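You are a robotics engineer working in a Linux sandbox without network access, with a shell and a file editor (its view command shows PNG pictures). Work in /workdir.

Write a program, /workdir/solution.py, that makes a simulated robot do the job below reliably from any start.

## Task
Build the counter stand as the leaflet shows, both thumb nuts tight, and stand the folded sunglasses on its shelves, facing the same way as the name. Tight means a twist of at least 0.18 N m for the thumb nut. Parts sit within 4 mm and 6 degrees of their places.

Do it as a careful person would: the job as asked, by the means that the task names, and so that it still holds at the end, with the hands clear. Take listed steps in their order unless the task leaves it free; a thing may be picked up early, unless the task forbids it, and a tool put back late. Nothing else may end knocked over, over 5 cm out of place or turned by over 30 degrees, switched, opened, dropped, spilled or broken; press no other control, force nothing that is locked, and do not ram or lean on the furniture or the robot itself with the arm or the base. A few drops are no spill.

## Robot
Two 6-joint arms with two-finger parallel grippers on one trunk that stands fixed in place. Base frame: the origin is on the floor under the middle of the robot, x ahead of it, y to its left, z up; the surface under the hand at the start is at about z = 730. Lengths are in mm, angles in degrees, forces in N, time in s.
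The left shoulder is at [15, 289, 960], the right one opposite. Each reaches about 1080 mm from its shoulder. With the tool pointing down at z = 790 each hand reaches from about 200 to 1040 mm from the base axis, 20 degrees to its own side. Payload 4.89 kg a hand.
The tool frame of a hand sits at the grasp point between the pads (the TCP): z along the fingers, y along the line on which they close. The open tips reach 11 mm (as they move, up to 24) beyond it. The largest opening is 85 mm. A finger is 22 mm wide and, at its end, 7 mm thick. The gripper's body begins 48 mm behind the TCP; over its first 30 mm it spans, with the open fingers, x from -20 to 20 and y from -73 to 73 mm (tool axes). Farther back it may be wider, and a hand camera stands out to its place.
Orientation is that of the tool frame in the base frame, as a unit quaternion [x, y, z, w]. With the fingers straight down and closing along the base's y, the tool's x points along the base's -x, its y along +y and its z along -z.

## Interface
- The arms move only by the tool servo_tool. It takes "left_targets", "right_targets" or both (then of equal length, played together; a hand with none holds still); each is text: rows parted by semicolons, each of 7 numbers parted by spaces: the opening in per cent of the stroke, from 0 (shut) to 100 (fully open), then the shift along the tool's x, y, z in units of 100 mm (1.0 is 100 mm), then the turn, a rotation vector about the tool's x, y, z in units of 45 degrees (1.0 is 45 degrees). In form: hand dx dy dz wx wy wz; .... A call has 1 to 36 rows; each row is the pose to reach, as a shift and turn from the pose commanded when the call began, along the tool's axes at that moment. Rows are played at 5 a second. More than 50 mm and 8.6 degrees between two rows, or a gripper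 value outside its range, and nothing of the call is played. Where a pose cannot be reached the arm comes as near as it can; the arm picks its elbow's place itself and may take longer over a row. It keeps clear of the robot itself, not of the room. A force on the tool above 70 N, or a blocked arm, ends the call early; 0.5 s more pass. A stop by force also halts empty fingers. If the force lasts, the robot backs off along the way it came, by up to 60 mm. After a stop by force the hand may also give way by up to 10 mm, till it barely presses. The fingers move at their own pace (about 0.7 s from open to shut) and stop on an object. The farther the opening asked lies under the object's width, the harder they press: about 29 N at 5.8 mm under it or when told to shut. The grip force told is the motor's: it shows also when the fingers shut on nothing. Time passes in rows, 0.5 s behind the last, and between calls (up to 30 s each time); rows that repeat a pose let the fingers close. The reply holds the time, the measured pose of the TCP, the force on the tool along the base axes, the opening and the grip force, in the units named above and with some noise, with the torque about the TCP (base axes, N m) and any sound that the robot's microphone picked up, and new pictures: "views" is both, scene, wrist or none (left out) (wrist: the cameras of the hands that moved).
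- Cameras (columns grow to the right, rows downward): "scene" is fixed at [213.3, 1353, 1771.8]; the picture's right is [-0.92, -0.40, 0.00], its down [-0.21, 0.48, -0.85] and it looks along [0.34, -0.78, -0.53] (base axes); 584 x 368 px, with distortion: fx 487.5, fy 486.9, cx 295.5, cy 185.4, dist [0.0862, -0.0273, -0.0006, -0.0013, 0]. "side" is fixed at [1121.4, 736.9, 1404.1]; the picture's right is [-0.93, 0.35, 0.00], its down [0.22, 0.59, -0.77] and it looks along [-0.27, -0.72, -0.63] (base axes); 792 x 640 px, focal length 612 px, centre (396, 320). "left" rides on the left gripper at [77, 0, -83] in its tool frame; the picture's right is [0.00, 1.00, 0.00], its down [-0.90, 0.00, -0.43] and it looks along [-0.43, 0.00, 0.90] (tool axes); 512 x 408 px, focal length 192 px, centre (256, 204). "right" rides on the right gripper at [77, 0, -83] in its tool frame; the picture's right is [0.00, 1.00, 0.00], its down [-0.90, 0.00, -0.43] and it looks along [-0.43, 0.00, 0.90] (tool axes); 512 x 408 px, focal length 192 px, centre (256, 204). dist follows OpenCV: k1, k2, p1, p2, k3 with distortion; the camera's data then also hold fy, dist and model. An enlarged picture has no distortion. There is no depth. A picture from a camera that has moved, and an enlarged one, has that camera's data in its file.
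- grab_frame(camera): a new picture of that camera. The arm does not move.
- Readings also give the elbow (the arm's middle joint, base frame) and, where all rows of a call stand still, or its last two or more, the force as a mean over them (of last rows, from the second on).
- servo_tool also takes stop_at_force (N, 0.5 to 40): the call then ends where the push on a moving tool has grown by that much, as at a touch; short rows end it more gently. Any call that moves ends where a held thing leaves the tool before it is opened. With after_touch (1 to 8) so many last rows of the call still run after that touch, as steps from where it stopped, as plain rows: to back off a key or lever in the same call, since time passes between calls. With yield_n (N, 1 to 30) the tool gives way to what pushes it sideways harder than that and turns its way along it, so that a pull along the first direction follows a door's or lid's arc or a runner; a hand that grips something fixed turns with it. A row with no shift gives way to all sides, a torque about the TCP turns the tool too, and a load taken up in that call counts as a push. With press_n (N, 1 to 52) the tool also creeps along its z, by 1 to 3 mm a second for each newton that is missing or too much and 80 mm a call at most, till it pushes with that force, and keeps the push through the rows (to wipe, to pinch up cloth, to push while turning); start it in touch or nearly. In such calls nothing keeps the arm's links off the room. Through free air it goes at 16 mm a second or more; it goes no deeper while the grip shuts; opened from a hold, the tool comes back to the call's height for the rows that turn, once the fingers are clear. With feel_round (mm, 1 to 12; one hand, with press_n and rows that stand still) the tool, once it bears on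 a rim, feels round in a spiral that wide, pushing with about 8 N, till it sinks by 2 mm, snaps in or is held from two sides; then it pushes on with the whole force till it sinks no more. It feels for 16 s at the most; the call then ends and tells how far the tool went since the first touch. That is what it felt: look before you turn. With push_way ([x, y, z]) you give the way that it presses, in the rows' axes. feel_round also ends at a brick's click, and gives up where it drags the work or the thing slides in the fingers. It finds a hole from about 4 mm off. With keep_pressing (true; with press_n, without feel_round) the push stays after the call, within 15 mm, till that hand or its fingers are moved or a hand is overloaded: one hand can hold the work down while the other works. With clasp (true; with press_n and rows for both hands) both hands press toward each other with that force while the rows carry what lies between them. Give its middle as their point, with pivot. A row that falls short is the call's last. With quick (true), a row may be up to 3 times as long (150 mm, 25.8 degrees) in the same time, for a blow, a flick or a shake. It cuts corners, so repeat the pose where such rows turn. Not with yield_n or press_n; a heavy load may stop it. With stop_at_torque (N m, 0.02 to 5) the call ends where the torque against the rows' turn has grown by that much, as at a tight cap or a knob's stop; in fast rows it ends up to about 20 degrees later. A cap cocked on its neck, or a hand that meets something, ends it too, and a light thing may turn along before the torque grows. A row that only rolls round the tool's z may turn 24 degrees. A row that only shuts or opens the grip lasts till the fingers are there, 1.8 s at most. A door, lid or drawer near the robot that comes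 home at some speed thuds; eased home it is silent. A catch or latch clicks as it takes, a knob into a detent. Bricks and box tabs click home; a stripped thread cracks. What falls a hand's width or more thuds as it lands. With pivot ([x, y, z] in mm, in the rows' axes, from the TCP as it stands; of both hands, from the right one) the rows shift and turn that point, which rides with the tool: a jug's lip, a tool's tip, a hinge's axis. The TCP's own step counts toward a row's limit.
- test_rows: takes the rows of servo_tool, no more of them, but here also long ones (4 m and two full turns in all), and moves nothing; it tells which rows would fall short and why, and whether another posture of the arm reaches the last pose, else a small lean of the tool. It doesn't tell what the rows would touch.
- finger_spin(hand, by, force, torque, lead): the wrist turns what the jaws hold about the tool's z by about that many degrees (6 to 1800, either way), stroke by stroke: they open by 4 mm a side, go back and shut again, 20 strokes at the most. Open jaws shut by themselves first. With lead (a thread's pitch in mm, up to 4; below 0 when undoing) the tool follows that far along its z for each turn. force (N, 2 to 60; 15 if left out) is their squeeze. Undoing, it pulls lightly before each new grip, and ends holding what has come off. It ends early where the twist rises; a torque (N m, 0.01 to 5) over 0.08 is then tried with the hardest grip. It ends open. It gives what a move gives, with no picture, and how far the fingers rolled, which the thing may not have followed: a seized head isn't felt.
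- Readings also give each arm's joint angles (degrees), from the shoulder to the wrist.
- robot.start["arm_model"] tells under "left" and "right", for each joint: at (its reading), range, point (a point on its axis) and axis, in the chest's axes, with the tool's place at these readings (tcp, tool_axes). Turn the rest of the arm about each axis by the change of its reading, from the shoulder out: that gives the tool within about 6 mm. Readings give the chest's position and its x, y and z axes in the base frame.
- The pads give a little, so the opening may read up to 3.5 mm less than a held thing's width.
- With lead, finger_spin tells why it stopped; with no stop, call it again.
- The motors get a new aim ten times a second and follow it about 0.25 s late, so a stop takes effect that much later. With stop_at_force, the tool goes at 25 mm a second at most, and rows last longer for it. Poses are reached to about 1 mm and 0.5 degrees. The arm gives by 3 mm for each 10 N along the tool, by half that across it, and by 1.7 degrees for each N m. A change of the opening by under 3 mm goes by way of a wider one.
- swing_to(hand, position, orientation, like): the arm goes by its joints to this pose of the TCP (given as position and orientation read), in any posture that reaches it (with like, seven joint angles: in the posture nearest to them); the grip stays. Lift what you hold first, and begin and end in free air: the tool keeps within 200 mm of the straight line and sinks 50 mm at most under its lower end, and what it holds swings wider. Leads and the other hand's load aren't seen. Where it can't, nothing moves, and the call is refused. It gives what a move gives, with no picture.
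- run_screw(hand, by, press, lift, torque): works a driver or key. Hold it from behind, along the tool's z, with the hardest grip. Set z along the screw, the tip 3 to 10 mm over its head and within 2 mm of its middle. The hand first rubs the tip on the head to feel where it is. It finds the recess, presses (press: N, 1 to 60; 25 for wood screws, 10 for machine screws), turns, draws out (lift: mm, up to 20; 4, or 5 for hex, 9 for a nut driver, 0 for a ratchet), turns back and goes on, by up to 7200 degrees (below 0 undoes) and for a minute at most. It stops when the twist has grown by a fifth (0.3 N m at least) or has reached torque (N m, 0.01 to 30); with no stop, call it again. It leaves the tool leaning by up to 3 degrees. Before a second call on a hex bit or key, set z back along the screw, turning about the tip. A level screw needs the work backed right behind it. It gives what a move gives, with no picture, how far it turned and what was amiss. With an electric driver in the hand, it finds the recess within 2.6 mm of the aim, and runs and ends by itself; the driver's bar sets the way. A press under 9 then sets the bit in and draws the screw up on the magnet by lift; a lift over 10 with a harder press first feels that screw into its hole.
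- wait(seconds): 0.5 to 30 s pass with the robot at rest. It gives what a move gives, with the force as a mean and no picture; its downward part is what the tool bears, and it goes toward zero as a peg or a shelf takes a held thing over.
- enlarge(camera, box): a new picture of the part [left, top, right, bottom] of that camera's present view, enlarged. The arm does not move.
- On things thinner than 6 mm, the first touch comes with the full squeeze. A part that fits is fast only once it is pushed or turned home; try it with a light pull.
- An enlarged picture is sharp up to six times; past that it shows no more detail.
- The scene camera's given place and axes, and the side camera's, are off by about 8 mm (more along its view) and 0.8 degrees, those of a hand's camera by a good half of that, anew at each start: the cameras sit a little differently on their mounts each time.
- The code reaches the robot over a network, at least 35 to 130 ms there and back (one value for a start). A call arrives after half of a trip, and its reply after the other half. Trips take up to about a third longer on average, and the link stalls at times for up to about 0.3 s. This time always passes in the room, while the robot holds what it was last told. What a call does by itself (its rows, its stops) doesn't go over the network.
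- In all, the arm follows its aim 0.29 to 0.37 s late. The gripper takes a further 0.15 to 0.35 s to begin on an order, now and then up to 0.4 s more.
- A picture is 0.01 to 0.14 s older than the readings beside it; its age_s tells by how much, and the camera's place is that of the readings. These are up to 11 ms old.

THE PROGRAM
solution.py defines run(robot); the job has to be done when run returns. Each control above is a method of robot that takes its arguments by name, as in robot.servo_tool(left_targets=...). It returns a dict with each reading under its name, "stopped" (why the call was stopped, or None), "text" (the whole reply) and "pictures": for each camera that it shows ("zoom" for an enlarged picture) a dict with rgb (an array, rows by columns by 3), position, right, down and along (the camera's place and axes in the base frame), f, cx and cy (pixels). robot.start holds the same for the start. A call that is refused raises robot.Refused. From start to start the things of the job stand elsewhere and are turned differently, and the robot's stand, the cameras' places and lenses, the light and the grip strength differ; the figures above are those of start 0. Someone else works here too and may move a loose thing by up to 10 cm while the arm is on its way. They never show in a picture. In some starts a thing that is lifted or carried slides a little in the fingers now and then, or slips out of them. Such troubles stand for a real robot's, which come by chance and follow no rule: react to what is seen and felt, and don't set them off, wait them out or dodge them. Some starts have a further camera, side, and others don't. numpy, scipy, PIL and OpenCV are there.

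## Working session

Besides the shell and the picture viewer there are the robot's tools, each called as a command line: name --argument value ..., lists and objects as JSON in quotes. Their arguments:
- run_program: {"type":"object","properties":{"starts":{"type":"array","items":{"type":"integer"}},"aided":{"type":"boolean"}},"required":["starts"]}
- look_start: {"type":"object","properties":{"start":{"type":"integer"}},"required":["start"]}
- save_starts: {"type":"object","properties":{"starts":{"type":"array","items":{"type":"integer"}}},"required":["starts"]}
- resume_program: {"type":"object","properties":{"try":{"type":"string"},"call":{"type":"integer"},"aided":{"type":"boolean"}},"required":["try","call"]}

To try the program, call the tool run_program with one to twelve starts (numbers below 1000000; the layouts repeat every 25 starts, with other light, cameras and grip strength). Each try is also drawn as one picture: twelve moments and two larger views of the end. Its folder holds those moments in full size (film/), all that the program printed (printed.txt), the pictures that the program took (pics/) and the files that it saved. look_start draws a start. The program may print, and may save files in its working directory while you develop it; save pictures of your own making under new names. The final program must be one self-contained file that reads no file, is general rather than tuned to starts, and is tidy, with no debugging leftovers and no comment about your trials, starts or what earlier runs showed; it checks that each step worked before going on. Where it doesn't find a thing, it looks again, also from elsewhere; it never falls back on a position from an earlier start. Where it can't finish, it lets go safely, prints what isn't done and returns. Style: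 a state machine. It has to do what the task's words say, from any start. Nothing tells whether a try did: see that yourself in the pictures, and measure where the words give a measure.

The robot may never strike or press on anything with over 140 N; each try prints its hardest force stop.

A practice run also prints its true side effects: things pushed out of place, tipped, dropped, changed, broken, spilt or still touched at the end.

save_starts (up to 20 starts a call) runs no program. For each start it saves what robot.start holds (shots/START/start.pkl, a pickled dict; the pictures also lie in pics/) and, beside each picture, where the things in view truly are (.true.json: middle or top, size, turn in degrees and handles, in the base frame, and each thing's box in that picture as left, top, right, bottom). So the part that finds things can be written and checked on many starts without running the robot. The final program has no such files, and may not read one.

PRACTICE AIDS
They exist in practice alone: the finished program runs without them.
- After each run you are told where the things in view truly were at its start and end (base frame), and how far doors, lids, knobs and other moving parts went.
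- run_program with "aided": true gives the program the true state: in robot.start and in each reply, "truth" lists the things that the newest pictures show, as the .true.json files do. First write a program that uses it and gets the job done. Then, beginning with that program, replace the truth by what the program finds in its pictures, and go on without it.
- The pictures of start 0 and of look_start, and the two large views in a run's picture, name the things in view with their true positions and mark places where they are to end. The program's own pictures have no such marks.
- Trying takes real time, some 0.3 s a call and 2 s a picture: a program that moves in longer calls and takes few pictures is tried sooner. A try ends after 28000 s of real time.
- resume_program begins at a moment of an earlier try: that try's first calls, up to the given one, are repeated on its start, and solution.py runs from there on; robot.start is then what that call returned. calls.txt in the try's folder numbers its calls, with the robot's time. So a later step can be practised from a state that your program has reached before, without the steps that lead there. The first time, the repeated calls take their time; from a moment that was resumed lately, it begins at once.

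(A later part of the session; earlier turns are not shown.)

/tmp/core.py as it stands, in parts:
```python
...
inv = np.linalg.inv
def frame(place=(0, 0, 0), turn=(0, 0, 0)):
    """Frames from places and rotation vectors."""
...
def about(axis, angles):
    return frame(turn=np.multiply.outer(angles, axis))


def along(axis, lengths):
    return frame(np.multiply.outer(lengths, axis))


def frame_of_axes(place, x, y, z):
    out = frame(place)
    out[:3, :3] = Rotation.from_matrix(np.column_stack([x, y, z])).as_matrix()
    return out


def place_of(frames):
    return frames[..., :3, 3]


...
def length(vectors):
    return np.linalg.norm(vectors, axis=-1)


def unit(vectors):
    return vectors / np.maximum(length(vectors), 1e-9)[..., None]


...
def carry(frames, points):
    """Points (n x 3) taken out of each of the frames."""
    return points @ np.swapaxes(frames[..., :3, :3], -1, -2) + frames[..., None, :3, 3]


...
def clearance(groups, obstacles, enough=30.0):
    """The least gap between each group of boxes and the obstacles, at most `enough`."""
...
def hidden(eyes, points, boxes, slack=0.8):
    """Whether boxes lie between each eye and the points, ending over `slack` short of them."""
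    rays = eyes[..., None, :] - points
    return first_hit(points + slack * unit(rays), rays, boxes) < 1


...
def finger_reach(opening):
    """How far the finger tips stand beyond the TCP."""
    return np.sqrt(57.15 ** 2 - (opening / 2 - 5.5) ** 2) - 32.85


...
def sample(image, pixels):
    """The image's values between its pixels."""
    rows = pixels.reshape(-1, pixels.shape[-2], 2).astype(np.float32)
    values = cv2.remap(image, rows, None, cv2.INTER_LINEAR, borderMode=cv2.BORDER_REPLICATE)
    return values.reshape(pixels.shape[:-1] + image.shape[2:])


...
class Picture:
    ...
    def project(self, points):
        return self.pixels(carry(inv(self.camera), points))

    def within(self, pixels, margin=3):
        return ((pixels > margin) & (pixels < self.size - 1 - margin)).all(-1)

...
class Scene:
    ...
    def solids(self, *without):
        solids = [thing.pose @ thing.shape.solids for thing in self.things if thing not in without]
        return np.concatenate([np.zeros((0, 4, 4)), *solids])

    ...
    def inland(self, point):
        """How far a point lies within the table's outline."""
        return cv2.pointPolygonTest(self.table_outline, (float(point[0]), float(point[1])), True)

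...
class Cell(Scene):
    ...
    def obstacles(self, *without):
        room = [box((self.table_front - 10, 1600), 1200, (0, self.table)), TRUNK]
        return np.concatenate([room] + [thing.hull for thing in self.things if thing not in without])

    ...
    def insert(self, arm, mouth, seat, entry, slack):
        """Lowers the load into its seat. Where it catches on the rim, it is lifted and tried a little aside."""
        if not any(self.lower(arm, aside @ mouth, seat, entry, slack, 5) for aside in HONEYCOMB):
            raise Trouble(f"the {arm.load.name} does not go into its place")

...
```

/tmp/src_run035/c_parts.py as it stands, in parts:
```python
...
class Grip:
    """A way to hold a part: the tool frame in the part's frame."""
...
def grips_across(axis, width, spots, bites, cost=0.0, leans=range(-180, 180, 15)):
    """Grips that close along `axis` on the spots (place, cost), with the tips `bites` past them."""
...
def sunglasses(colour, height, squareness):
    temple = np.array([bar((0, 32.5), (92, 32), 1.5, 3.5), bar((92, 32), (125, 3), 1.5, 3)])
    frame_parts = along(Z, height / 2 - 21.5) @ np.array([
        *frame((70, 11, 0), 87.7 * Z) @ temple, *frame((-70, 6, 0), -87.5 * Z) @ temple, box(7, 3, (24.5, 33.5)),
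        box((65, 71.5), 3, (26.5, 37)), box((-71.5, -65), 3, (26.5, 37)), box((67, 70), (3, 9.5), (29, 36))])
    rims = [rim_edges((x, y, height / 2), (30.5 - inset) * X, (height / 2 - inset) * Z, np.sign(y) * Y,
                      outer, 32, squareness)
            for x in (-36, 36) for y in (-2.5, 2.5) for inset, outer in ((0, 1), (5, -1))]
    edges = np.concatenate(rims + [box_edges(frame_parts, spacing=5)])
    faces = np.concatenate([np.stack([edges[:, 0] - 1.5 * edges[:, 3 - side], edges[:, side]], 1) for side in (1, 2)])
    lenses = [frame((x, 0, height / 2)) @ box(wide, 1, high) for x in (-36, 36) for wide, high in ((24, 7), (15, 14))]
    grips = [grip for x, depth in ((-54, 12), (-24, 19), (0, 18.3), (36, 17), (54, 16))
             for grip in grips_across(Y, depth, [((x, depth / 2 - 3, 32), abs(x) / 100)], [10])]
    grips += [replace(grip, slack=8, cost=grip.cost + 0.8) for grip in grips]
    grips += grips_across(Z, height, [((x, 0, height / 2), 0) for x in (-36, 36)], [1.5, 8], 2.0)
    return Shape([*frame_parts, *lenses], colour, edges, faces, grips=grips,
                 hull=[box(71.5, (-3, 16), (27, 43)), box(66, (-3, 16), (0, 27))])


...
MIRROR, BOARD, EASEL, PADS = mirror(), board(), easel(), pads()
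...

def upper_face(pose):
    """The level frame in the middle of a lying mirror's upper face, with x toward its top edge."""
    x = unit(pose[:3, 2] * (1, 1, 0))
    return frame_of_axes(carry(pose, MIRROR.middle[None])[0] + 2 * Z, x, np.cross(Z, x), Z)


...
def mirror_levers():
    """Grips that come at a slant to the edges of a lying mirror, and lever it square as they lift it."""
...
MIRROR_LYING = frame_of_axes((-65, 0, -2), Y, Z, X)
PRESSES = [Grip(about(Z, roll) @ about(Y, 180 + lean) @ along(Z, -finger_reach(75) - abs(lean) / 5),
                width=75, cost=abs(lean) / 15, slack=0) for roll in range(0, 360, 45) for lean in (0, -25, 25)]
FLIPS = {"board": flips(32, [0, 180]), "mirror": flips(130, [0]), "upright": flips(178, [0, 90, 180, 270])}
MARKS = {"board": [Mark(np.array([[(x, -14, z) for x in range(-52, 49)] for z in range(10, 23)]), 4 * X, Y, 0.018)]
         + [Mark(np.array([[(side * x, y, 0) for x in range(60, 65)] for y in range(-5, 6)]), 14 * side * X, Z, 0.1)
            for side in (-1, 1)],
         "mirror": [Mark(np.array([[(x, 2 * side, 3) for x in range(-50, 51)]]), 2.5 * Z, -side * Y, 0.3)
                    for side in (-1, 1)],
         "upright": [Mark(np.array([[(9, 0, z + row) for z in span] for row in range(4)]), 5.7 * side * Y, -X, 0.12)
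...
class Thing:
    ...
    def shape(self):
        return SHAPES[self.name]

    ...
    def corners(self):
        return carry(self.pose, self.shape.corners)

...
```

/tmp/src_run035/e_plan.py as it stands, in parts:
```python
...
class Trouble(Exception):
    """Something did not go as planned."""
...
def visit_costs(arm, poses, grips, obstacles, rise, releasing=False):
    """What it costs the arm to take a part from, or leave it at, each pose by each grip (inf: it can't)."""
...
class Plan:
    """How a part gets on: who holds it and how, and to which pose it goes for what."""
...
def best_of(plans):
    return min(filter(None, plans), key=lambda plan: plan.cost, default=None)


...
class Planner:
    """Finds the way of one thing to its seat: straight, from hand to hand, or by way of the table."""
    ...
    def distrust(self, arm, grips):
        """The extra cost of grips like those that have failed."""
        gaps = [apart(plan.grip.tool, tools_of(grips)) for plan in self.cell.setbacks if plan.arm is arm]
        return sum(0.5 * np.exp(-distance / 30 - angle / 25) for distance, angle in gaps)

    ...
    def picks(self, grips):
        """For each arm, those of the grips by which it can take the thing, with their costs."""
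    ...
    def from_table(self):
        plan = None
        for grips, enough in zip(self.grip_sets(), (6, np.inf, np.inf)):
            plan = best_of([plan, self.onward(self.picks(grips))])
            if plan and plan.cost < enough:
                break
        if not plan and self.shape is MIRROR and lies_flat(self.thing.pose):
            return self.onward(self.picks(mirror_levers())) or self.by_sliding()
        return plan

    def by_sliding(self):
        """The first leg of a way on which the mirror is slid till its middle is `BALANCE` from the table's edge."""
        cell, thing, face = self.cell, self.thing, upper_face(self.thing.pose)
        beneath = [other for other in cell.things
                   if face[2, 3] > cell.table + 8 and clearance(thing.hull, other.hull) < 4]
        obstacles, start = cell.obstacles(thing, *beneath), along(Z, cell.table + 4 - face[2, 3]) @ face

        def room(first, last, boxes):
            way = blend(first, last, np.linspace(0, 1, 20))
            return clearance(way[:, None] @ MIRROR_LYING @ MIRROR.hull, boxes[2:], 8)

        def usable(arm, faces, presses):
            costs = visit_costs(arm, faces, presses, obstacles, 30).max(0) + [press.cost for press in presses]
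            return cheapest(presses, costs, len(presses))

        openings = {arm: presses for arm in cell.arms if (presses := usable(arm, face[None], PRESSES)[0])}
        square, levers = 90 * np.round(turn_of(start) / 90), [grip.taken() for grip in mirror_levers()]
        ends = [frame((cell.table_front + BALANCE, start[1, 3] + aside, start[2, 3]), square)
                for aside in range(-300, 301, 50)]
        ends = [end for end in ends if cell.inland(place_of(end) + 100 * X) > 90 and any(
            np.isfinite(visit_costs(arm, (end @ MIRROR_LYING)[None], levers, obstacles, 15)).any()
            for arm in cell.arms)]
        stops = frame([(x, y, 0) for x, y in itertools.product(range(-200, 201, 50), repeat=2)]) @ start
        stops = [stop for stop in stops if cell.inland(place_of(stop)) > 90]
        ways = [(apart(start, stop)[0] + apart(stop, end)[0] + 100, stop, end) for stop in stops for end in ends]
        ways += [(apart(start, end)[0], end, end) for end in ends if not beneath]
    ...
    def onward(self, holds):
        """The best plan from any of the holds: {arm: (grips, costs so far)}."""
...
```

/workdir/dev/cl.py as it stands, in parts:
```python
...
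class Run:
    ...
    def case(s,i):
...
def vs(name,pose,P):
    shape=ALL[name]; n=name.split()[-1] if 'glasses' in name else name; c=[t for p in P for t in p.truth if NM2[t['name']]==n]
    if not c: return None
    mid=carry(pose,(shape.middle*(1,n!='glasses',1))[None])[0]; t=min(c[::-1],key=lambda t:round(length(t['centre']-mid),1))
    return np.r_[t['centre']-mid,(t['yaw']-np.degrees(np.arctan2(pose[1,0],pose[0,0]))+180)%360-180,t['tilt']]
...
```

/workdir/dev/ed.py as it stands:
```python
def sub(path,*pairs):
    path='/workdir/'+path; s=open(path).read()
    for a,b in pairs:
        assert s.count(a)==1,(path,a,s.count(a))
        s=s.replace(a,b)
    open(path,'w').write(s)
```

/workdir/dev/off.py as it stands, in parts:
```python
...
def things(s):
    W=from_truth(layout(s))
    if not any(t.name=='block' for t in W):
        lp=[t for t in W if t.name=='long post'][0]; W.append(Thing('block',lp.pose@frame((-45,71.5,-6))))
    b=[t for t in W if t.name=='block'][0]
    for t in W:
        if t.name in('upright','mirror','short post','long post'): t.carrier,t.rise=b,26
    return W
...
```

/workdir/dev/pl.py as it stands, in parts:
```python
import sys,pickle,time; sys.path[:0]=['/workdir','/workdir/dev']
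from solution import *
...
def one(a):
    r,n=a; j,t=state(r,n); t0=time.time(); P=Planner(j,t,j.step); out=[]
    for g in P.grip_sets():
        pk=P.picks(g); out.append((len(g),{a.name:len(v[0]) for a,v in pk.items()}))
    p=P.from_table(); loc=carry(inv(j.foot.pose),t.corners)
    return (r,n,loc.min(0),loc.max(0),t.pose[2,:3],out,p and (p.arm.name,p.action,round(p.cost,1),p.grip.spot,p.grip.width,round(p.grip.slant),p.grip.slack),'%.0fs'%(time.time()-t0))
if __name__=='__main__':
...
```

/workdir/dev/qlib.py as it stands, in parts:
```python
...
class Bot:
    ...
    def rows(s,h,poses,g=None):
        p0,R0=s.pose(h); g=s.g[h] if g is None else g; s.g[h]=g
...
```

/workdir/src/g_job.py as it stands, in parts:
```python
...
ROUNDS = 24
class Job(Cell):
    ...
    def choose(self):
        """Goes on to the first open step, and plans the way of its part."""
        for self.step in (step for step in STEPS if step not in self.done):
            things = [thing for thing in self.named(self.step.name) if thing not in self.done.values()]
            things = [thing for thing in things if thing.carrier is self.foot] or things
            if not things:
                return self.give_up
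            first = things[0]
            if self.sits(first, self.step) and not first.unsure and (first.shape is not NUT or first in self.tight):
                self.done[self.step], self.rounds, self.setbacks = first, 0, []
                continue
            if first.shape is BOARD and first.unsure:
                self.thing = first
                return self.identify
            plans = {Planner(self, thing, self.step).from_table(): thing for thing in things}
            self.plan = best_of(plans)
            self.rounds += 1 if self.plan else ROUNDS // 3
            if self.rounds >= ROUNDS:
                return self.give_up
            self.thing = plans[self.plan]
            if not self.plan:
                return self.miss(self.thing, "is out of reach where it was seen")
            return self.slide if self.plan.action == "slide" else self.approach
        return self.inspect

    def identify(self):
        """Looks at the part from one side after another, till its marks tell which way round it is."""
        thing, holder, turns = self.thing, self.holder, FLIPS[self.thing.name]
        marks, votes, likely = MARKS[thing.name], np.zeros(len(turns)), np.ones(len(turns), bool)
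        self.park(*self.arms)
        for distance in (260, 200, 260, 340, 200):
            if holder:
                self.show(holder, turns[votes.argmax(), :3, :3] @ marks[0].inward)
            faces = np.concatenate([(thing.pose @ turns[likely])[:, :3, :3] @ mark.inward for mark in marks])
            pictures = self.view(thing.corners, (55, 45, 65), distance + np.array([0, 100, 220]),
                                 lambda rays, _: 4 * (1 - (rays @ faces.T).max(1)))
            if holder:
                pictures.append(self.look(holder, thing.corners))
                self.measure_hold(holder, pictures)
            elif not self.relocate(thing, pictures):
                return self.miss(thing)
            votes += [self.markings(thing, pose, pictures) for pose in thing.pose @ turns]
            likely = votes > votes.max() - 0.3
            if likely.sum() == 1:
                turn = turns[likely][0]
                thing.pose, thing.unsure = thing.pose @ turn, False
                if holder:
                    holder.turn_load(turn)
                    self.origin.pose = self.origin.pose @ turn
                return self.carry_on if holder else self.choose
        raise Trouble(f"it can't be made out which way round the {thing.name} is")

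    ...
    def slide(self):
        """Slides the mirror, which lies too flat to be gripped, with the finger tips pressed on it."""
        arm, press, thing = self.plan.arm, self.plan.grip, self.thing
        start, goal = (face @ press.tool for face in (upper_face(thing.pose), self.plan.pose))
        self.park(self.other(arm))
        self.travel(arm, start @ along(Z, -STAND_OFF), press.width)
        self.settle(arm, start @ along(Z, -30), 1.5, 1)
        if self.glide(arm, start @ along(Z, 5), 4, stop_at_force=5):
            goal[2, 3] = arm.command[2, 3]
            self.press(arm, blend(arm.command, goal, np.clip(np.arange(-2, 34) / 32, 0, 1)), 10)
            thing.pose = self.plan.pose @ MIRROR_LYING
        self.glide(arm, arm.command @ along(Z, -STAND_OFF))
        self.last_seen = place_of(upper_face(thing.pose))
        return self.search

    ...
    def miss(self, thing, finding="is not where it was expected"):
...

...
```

View /tmp/m.png

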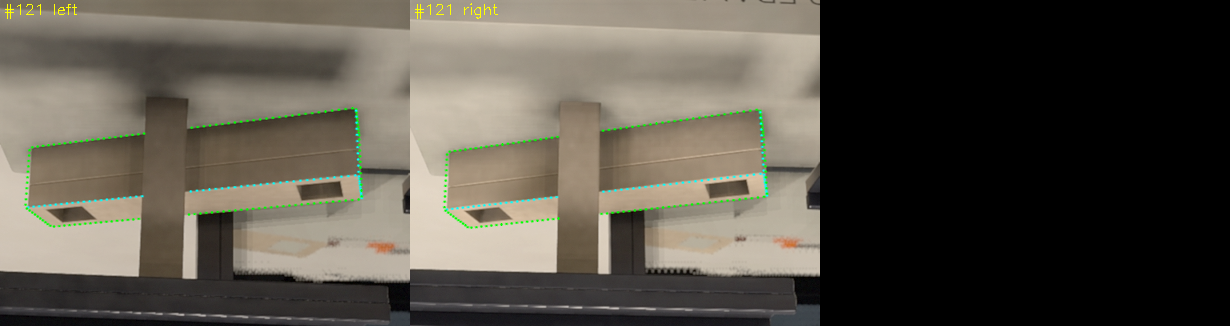

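```bash
cd /workdir && cat > /tmp/let.py <<'EOF'
import sys; sys.path[:0]=['/workdir','/workdir/dev']; sys.argv=sys.argv[:1]
from cl import *
import glob
m=MARKS['board'][0]; rows=[]
for f in sorted(glob.glob('/workdir/runs/03[68]*/cases.pkl')+glob.glob('/workdir/runs/025*/cases.pkl')):
    R=Run(f.split('/')[-2]); n=0
    for i,c in enumerate(R.C):
        if c['shape']=='board' and c['state']=='identify' and c['kind']=='measure' and c['fit']['agreement']>.5 and n<4:
            n+=1; S,g,P,wo=R.case(i)
            for k,pose in enumerate(c['fit']['pose']@FLIPS['board'][:2]):
                v=vs('board',pose,P)
                for p in P:
                    pts=carry(pose,np.array([m.points+a*X for a in(0,4,-4,2,-2)])); eye=place_of(p.camera)
                    if unit(pts.mean((0,1,2))-eye)@pose[:3,:3]@m.inward>.35:
                        px=p.project(pts); seen=(p.within(px)&~hidden(eye,pts,np.concatenate([p.screens,S.solids(*wo)]))).all((0,1))
                        if seen.mean()>.4:
                            o,a,b,a2,b2=sample(p.tone,px)[...,1].mean(1)
                            rows.append((f.split('/')[-2][-3:],i,abs(v[3])<90,*[round(float(np.median(np.abs(d)[seen])),3) for d in(o-a,o-(a+b)/2,o-(a2+b2)/2)]))
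for t in(True,False):
    A=np.array([r[3:] for r in rows if r[2]==t]); print(t,len(A)); print(np.percentile(A,[0,3,10,50,90,97,100],axis=0).T.round(3).tolist())
print(sorted([r for r in rows if not r[2]],key=lambda r:-r[3])[:5]); print(sorted([r for r in rows if r[2]],key=lambda r:r[4])[:5])
EOF
(cd dev && OMP_NUM_THREADS=1 timeout 120 python3 /tmp/let.py > /tmp/let.txt 2>&1 &) ; sleep 4
cat > /tmp/e4.py <<'EOF'
import sys; sys.path.insert(0,'dev')
from ed import sub
sub('src/c_parts.py',('''def upper_face(pose):
    """The level frame in the middle of a lying mirror's upper face, with x toward its top edge."""
    x = unit(pose[:3, 2] * (1, 1, 0))
    return frame_of_axes(carry(pose, MIRROR.middle[None])[0] + 2 * Z, x, np.cross(Z, x), Z)
''','''def upper_face(thing):
    """The level frame just over the middle of a lying thing, with x along its length."""
    x = unit(thing.pose[:3, 2 if thing.shape.tall else 0] * (1, 1, 0))
    return frame_of_axes(carry(thing.pose, thing.shape.middle[None])[0] + 2 * Z, x, np.cross(Z, x), Z)


def tip_presses(width, rolls):
    """Ways to set the finger tips, `width` apart, on an upper face."""
    return [Grip(about(Z, roll) @ about(Y, 180 + lean) @ along(Z, -finger_reach(width) - abs(lean) / 5),
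                 width, cost=abs(lean) / 15, slack=0) for roll in rolls for lean in (0, -25, 25)]
'''),('''PRESSES = [Grip(about(Z, roll) @ about(Y, 180 + lean) @ along(Z, -finger_reach(75) - abs(lean) / 5),
                width=75, cost=abs(lean) / 15, slack=0) for roll in range(0, 360, 45) for lean in (0, -25, 25)]
''',''),('''    grips = [grip for x, depth in ((-54, 12), (-24, 19), (0, 18.3), (36, 17), (54, 16))
             for grip in grips_across(Y, depth, [((x, depth / 2 - 3, 32), abs(x) / 100)], [10])]
''','''    grips = []
    for x, depth in ((-54, 12), (-24, 19), (0, 18.3), (36, 17), (54, 16)):
        spots = [((x, depth / 2 - 3, 32), abs(x) / 100)]
        grips += grips_across(Y, depth, spots, [10]) + grips_across(Y, depth, spots, [-1, 3], 2.0, range(135, 226, 15))
'''))
sub('src/e_plan.py',("upper_face(self.thing.pose)","upper_face(self.thing)"),
("""        openings = {arm: presses for arm in cell.arms if (presses := usable(arm, face[None], PRESSES)[0])}
""","""        openings = {arm: presses for arm in cell.arms
                    if (presses := usable(arm, face[None], tip_presses(75, range(0, 360, 45)))[0])}
"""),("""            return self.onward(self.picks(mirror_levers())) or self.by_sliding()
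        return plan
""",'''            return self.onward(self.picks(mirror_levers())) or self.by_sliding()
        return plan or self.by_drawing_out()

    def by_drawing_out(self):
        """A short slide that takes a lying thing away from what hems it in."""
        cell, thing = self.cell, self.thing
        if thing.carrier or thing.corners[:, 2].max() > cell.table + 60:
            return None
        face, plans = upper_face(thing), []
        presses = tip_presses(round(max(self.shape.radius - 25, 0)), (90, 270))
        for heading, distance in itertools.product(about(Z, np.arange(0, 360, 30)), (35, 70)):
            way = frame(np.outer(np.linspace(0, distance, 6), heading[:3, 0]))
            room = clearance(way[:, None] @ thing.hull, self.obstacles[2:], 70)
            if room.min() > min(room[0] - 1, 20) and cell.inland(place_of(way[-1] @ face)) > 50:
                for arm in cell.arms:
                    costs = visit_costs(arm, way @ face, presses, self.obstacles, 30).max(0) - room[-1] / 10
                    plans += [Plan(cost + press.cost + distance / 100, arm, press, "slide", way[-1] @ face)
                              for press, cost in zip(presses, costs + self.distrust(arm, presses)) if cost < np.inf]
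        return best_of(plans)
'''))
sub('src/g_job.py',('''        """Slides the mirror, which lies too flat to be gripped, with the finger tips pressed on it."""''','''        """Slides a part that can't be gripped where it lies, with the finger tips pressed on it."""'''),
("""(upper_face(thing.pose), self.plan.pose))
""","""(upper_face(thing), self.plan.pose))
        force = 10 if thing.shape is MIRROR else 4
        end = self.plan.pose @ MIRROR_LYING if thing.shape is MIRROR else goal @ inv(start) @ thing.pose
"""),("start @ along(Z, -30), 1.5, 1)","start @ along(Z, -40), 1.5, 1)"),("start @ along(Z, 5), 4, stop_at_force=5)","start @ along(Z, 7), 4, stop_at_force=force / 2)"),
("/ 32, 0, 1)), 10)","/ 32, 0, 1)), force)"),("            thing.pose = self.plan.pose @ MIRROR_LYING\n","            thing.pose = end\n"),
("place_of(upper_face(thing.pose))","place_of(upper_face(thing))"),
('''        """Goes on to the first open step, and plans the way of its part."""''','''        """Goes on to the first open step."""'''),
("""            plans = {Planner(self, thing, self.step).from_table(): thing for thing in things}
            self.plan = best_of(plans)
            self.rounds += 1 if self.plan else ROUNDS // 3
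            if self.rounds >= ROUNDS:
                return self.give_up
            self.thing = plans[self.plan]
            if not self.plan:
                return self.miss(self.thing, "is out of reach where it was seen")
            return self.slide if self.plan.action == "slide" else self.approach
        return self.inspect
""",'''            return self.go_for(things)
        return self.inspect

    def go_for(self, things):
        """Plans the way of the handiest of the things."""
        plans = {Planner(self, thing, self.step).from_table(): thing for thing in things}
        self.plan = best_of(plans)
        self.rounds += 1 if self.plan else ROUNDS // 3
        if self.rounds >= ROUNDS:
            return self.give_up
        self.thing = plans[self.plan]
        if not self.plan:
            return self.miss(self.thing, "is out of reach where it was seen")
        return self.slide if self.plan.action == "slide" else self.approach
'''),("""        raise Trouble(f"it can't be made out""","""        if not holder:
            thing.pose = thing.pose @ turns[votes.argmax()]
            return self.go_for([thing])
        raise Trouble(f"it can't be made out"""))
EOF
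python3 /tmp/e4.py; awk 'length>120' src/*.py; ./build.sh
python3 - <<'EOF'
import sys; sys.path.insert(0,'/workdir/dev')
from ed import sub
sub('dev/pl.py',("""    return (r,n,""","""    if p and p.action=='slide':
        d=p.pose@inv(upper_face(t)); t.pose=d@t.pose; q=Planner(j,t,j.step).from_table(); out=[place_of(d),p.grip.cost,q and (q.arm.name,q.action,round(q.cost,1),q.grip.width)]
    return (r,n,"""))
EOF
OMP_NUM_THREADS=1 timeout 150 python3 dev/pl.py; cat /tmp/let.txt
```

```text
515 orange glasses [-156. -151.   -0.] [-12.2 -98.   19.1] [0. 1. 0.] [array([ 17.5, -30.3,   0. ]), 0.0, None] ('left', 'slide', np.float64(-1.4), (0, 0, 0), 50, 0, 0) 2s
516 orange glasses [-177.1 -124.5   -3.3] [-33.  -77.3  21.3] [-0. -1. -0.] [array([-70.,   0.,   0.]), 0.0, ('left', 'hand over', np.float64(3.5), 44)] ('left', 'slide', np.float64(-6.1), (0, 0, 0), 50, 0, 0) 5s
516 white glasses [ -43.8 -157.2    0.2] [ 99.8 -84.9  19.3] [0. 1. 0.] [array([-35. , -60.6,   0. ]), 1.6666666666666667, ('left', 'hand over', np.float64(4.1), 42)] ('left', 'slide', np.float64(-1.2), (0, 0, 0), 50, 0, 0) 3s
520 orange glasses [-216.5 -170.7   -7. ] [ -72.1 -128.4   49.6] [-0.1 -0.4 -0.9] [(322, {'left': 38, 'right': 38}), (172, {'left': 74, 'right': 74}), (0, {})] ('right', 'hand over', np.float64(4.7), (-24, 6.5, 32), 19, 0, 18.0) 4s
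521 orange glasses [-184.8 -150.7   -0. ] [-40.9 -89.1  19.1] [0. 1. 0.] [array([-70.,   0.,   0.]), 0.0, ('right', 'hand over', np.float64(3.9), 44)] ('left', 'slide', np.float64(-6.3), (0, 0, 0), 50, 0, 0) 4s
521 white glasses [ -47.  -108.8   -3.8] [ 97.5 -66.4  51. ] [-0.1 -0.3 -0.9] [array([ 0., 35.,  0.]), 1.6666666666666667, None] ('right', 'slide', np.float64(2.3), (0, 0, 0), 50, 0, 0) 2s
```

```bash
cd /workdir; cat /tmp/let.txt; ps aux | grep let.py | head; wc -l src/*.py; cat /tmp/let.py
```

```text
import 0.6
True 59
[[0.005, 0.005, 0.021, 0.133, 0.151, 0.162, 0.184], [0.004, 0.005, 0.01, 0.137, 0.164, 0.186, 0.193], [0.002, 0.003, 0.006, 0.072, 0.099, 0.106, 0.114]]
False 27
[[0.005, 0.005, 0.006, 0.008, 0.13, 0.135, 0.139], [0.004, 0.004, 0.005, 0.006, 0.128, 0.133, 0.139], [0.003, 0.003, 0.003, 0.004, 0.063, 0.072, 0.076]]
[('519', 110, np.False_, 0.139, 0.139, 0.076), ('512', 105, np.False_, 0.134, 0.13, 0.065), ('512', 105, np.False_, 0.131, 0.131, 0.071), ('519', 110, np.False_, 0.13, 0.127, 0.062), ('523', 106, np.False_, 0.111, 0.111, 0.049)]
[('513', 112, np.True_, 0.005, 0.004, 0.003), ('517', 130, np.True_, 0.005, 0.005, 0.003), ('517', 130, np.True_, 0.005, 0.005, 0.002), ('513', 112, np.True_, 0.011, 0.006, 0.003), ('516', 106, np.True_, 0.007, 0.006, 0.004)]
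agent     6279  0.0  0.0   4320  2628 ?        S    16:07   0:00 grep let.py
   154 src/a_geometry.py
   120 src/b_arm.py
   396 src/c_parts.py
   625 src/d_vision.py
   380 src/e_plan.py
   294 src/f_cell.py
   399 src/g_job.py
  2368 total
import sys; sys.path[:0]=['/workdir','/workdir/dev']; sys.argv=sys.argv[:1]
from cl import *
import glob
m=MARKS['board'][0]; rows=[]
for f in sorted(glob.glob('/workdir/runs/03[68]*/cases.pkl')+glob.glob('/workdir/runs/025*/cases.pkl')):
    R=Run(f.split('/')[-2]); n=0
    for i,c in enumerate(R.C):
        if c['shape']=='board' and c['state']=='identify' and c['kind']=='measure' and c['fit']['agreement']>.5 and n<4:
            n+=1; S,g,P,wo=R.case(i)
            for k,pose in enumerate(c['fit']['pose']@FLIPS['board'][:2]):
                v=vs('board',pose,P)
                for p in P:
                    pts=carry(pose,np.array([m.points+a*X for a in(0,4,-4,2,-2)])); eye=place_of(p.camera)
                    if unit(pts.mean((0,1,2))-eye)@pose[:3,:3]@m.inward>.35:
                        px=p.project(pts); seen=(p.within(px)&~hidden(eye,pts,np.concatenate([p.screens,S.solids(*wo)]))).all((0,1))
                        if seen.mean()>.4:
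                            o,a,b,a2,b2=sample(p.tone,px)[...,1].mean(1)
                            rows.append((f.split('/')[-2][-3:],i,abs(v[3])<90,*[round(float(np.median(np.abs(d)[seen])),3) for d in(o-a,o-(a+b)/2,o-(a2+b2)/2)]))
for t in(True,False):
    A=np.array([r[3:] for r in rows if r[2]==t]); print(t,len(A)); print(np.percentile(A,[0,3,10,50,90,97,100],axis=0).T.round(3).tolist())
print(sorted([r for r in rows if not r[2]],key=lambda r:-r[3])[:5]); print(sorted([r for r in rows if r[2]],key=lambda r:r[4])[:5])
```

```bash
cd /workdir; diff -r /tmp/src_run035 src; grep -n "def markings" -A60 src/d_vision.py; grep -n "MARKS" -A12 src/c_parts.py
```

```text
diff -r /tmp/src_run035/c_parts.py src/c_parts.py
238,239c238,241
<     grips = [grip for x, depth in ((-54, 12), (-24, 19), (0, 18.3), (36, 17), (54, 16))
<              for grip in grips_across(Y, depth, [((x, depth / 2 - 3, 32), abs(x) / 100)], [10])]
---
>     grips = []
>     for x, depth in ((-54, 12), (-24, 19), (0, 18.3), (36, 17), (54, 16)):
>         spots = [((x, depth / 2 - 3, 32), abs(x) / 100)]
>         grips += grips_across(Y, depth, spots, [10]) + grips_across(Y, depth, spots, [-1, 3], 2.0, range(135, 226, 15))
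307,310c309,318
< def upper_face(pose):
<     """The level frame in the middle of a lying mirror's upper face, with x toward its top edge."""
<     x = unit(pose[:3, 2] * (1, 1, 0))
<     return frame_of_axes(carry(pose, MIRROR.middle[None])[0] + 2 * Z, x, np.cross(Z, x), Z)
---
> def upper_face(thing):
>     """The level frame just over the middle of a lying thing, with x along its length."""
>     x = unit(thing.pose[:3, 2 if thing.shape.tall else 0] * (1, 1, 0))
>     return frame_of_axes(carry(thing.pose, thing.shape.middle[None])[0] + 2 * Z, x, np.cross(Z, x), Z)
> 
> 
> def tip_presses(width, rolls):
>     """Ways to set the finger tips, `width` apart, on an upper face."""
>     return [Grip(about(Z, roll) @ about(Y, 180 + lean) @ along(Z, -finger_reach(width) - abs(lean) / 5),
>                  width, cost=abs(lean) / 15, slack=0) for roll in rolls for lean in (0, -25, 25)]
325,326d332
< PRESSES = [Grip(about(Z, roll) @ about(Y, 180 + lean) @ along(Z, -finger_reach(75) - abs(lean) / 5),
<                 width=75, cost=abs(lean) / 15, slack=0) for roll in range(0, 360, 45) for lean in (0, -25, 25)]
diff -r /tmp/src_run035/e_plan.py src/e_plan.py
247c247,264
<         return plan
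---
>         return plan or self.by_drawing_out()
> 
>     def by_drawing_out(self):
>         """A short slide that takes a lying thing away from what hems it in."""
>         cell, thing = self.cell, self.thing
>         if thing.carrier or thing.corners[:, 2].max() > cell.table + 60:
>             return None
>         face, plans = upper_face(thing), []
>         presses = tip_presses(round(max(self.shape.radius - 25, 0)), (90, 270))
>         for heading, distance in itertools.product(about(Z, np.arange(0, 360, 30)), (35, 70)):
>             way = frame(np.outer(np.linspace(0, distance, 6), heading[:3, 0]))
>             room = clearance(way[:, None] @ thing.hull, self.obstacles[2:], 70)
>             if room.min() > min(room[0] - 1, 20) and cell.inland(place_of(way[-1] @ face)) > 50:
>                 for arm in cell.arms:
>                     costs = visit_costs(arm, way @ face, presses, self.obstacles, 30).max(0) - room[-1] / 10
>                     plans += [Plan(cost + press.cost + distance / 100, arm, press, "slide", way[-1] @ face)
>                               for press, cost in zip(presses, costs + self.distrust(arm, presses)) if cost < np.inf]
>         return best_of(plans)
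251c268
<         cell, thing, face = self.cell, self.thing, upper_face(self.thing.pose)
---
>         cell, thing, face = self.cell, self.thing, upper_face(self.thing)
264c281,282
<         openings = {arm: presses for arm in cell.arms if (presses := usable(arm, face[None], PRESSES)[0])}
---
>         openings = {arm: presses for arm in cell.arms
>                     if (presses := usable(arm, face[None], tip_presses(75, range(0, 360, 45)))[0])}
diff -r /tmp/src_run035/g_job.py src/g_job.py
17c17
<         """Runs the states. Trouble, a refused call or any other fault leads to recovery."""
---
>         """Runs the states. Any fault leads to recovery; a part that was hard to take is then looked for anew."""
23a24,25
>                 if state == self.take and self.setbacks and not self.holder:
>                     self.last_seen = place_of(self.thing.pose)
82c84
<         """Goes on to the first open step, and plans the way of its part."""
---
>         """Goes on to the first open step."""
95,103c97
<             plans = {Planner(self, thing, self.step).from_table(): thing for thing in things}
<             self.plan = best_of(plans)
<             self.rounds += 1 if self.plan else ROUNDS // 3
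<             if self.rounds >= ROUNDS:
<                 return self.give_up
<             self.thing = plans[self.plan]
<             if not self.plan:
<                 return self.miss(self.thing, "is out of reach where it was seen")
<             return self.slide if self.plan.action == "slide" else self.approach
---
>             return self.go_for(things)
105a100,111
>     def go_for(self, things):
>         """Plans the way of the handiest of the things."""
>         plans = {Planner(self, thing, self.step).from_table(): thing for thing in things}
>         self.plan = best_of(plans)
>         self.rounds += 1 if self.plan else ROUNDS // 3
>         if self.rounds >= ROUNDS:
>             return self.give_up
>         self.thing = plans[self.plan]
>         if not self.plan:
>             return self.miss(self.thing, "is out of reach where it was seen")
>         return self.slide if self.plan.action == "slide" else self.approach
> 
130a137,139
>         if not holder:
>             thing.pose = thing.pose @ turns[votes.argmax()]
>             return self.go_for([thing])
143c152,156
<         return self.take if close(thing.pose, planned, 7, 5) else self.choose
---
>         if not close(thing.pose, planned, 7, 5):
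>             return self.choose
>         if thing.shape is MIRROR and not thing.carrier:
>             thing.pose = planned
>         return self.take
146c159
<         """Slides the mirror, which lies too flat to be gripped, with the finger tips pressed on it."""
---
>         """Slides a part that can't be gripped where it lies, with the finger tips pressed on it."""
148c161,163
<         start, goal = (face @ press.tool for face in (upper_face(thing.pose), self.plan.pose))
---
>         start, goal = (face @ press.tool for face in (upper_face(thing), self.plan.pose))
>         force = 10 if thing.shape is MIRROR else 4
>         end = self.plan.pose @ MIRROR_LYING if thing.shape is MIRROR else goal @ inv(start) @ thing.pose
151,152c166,167
<         self.settle(arm, start @ along(Z, -30), 1.5, 1)
<         if self.glide(arm, start @ along(Z, 5), 4, stop_at_force=5):
---
>         self.settle(arm, start @ along(Z, -40), 1.5, 1)
>         if self.glide(arm, start @ along(Z, 7), 4, stop_at_force=force / 2):
154,155c169,170
<             self.press(arm, blend(arm.command, goal, np.clip(np.arange(-2, 34) / 32, 0, 1)), 10)
<             thing.pose = self.plan.pose @ MIRROR_LYING
---
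>             self.press(arm, blend(arm.command, goal, np.clip(np.arange(-2, 34) / 32, 0, 1)), force)
>             thing.pose = end
157c172
<         self.last_seen = place_of(upper_face(thing.pose))
---
>         self.last_seen = place_of(upper_face(thing))
612:    def markings(self, thing, pose, pictures):
613-        """How far the pictures show the marks of a thing where this pose has them (below zero: they are missing)."""
614-        signs = []
615-        for picture, mark in itertools.product(pictures, MARKS[thing.name]):
616-            points, eye = carry(pose, np.array([mark.points, mark.points + mark.aside])), place_of(picture.camera)
617-            if unit(points.mean((0, 1, 2)) - eye) @ pose[:3, :3] @ mark.inward > 0.35:
618-                pixels, screens = picture.project(points), np.concatenate([picture.screens, self.solids(thing)])
619-                seen = (picture.within(pixels) & ~hidden(eye, points, screens)).all((0, 1))
620-                if seen.mean() > 0.4:
621-                    on, beside = sample(picture.tone, pixels)[..., 1].mean(1)
622-                    signs.append(np.median(np.abs(on - beside)[seen]) / mark.contrast)
623-        return np.clip(np.array(signs) - 1, -1, 1).sum()
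624-
625-
334:MARKS = {"board": [Mark(np.array([[(x, -14, z) for x in range(-52, 49)] for z in range(10, 23)]), 4 * X, Y, 0.018)]
335-         + [Mark(np.array([[(side * x, y, 0) for x in range(60, 65)] for y in range(-5, 6)]), 14 * side * X, Z, 0.1)
336-            for side in (-1, 1)],
337-         "mirror": [Mark(np.array([[(x, 2 * side, 3) for x in range(-50, 51)]]), 2.5 * Z, -side * Y, 0.3)
338-                    for side in (-1, 1)],
339-         "upright": [Mark(np.array([[(9, 0, z + row) for z in span] for row in range(4)]), 5.7 * side * Y, -X, 0.12)
340-                     for span in (range(40, 136, 4), range(154, 170, 2)) for side in (-1, 1)]}
341-
342-
343-@dataclass(eq=False)
344-class Thing:
345-    """A thing on the table, or on its `carrier`, from which it comes free when lifted by `rise`.
346-
```

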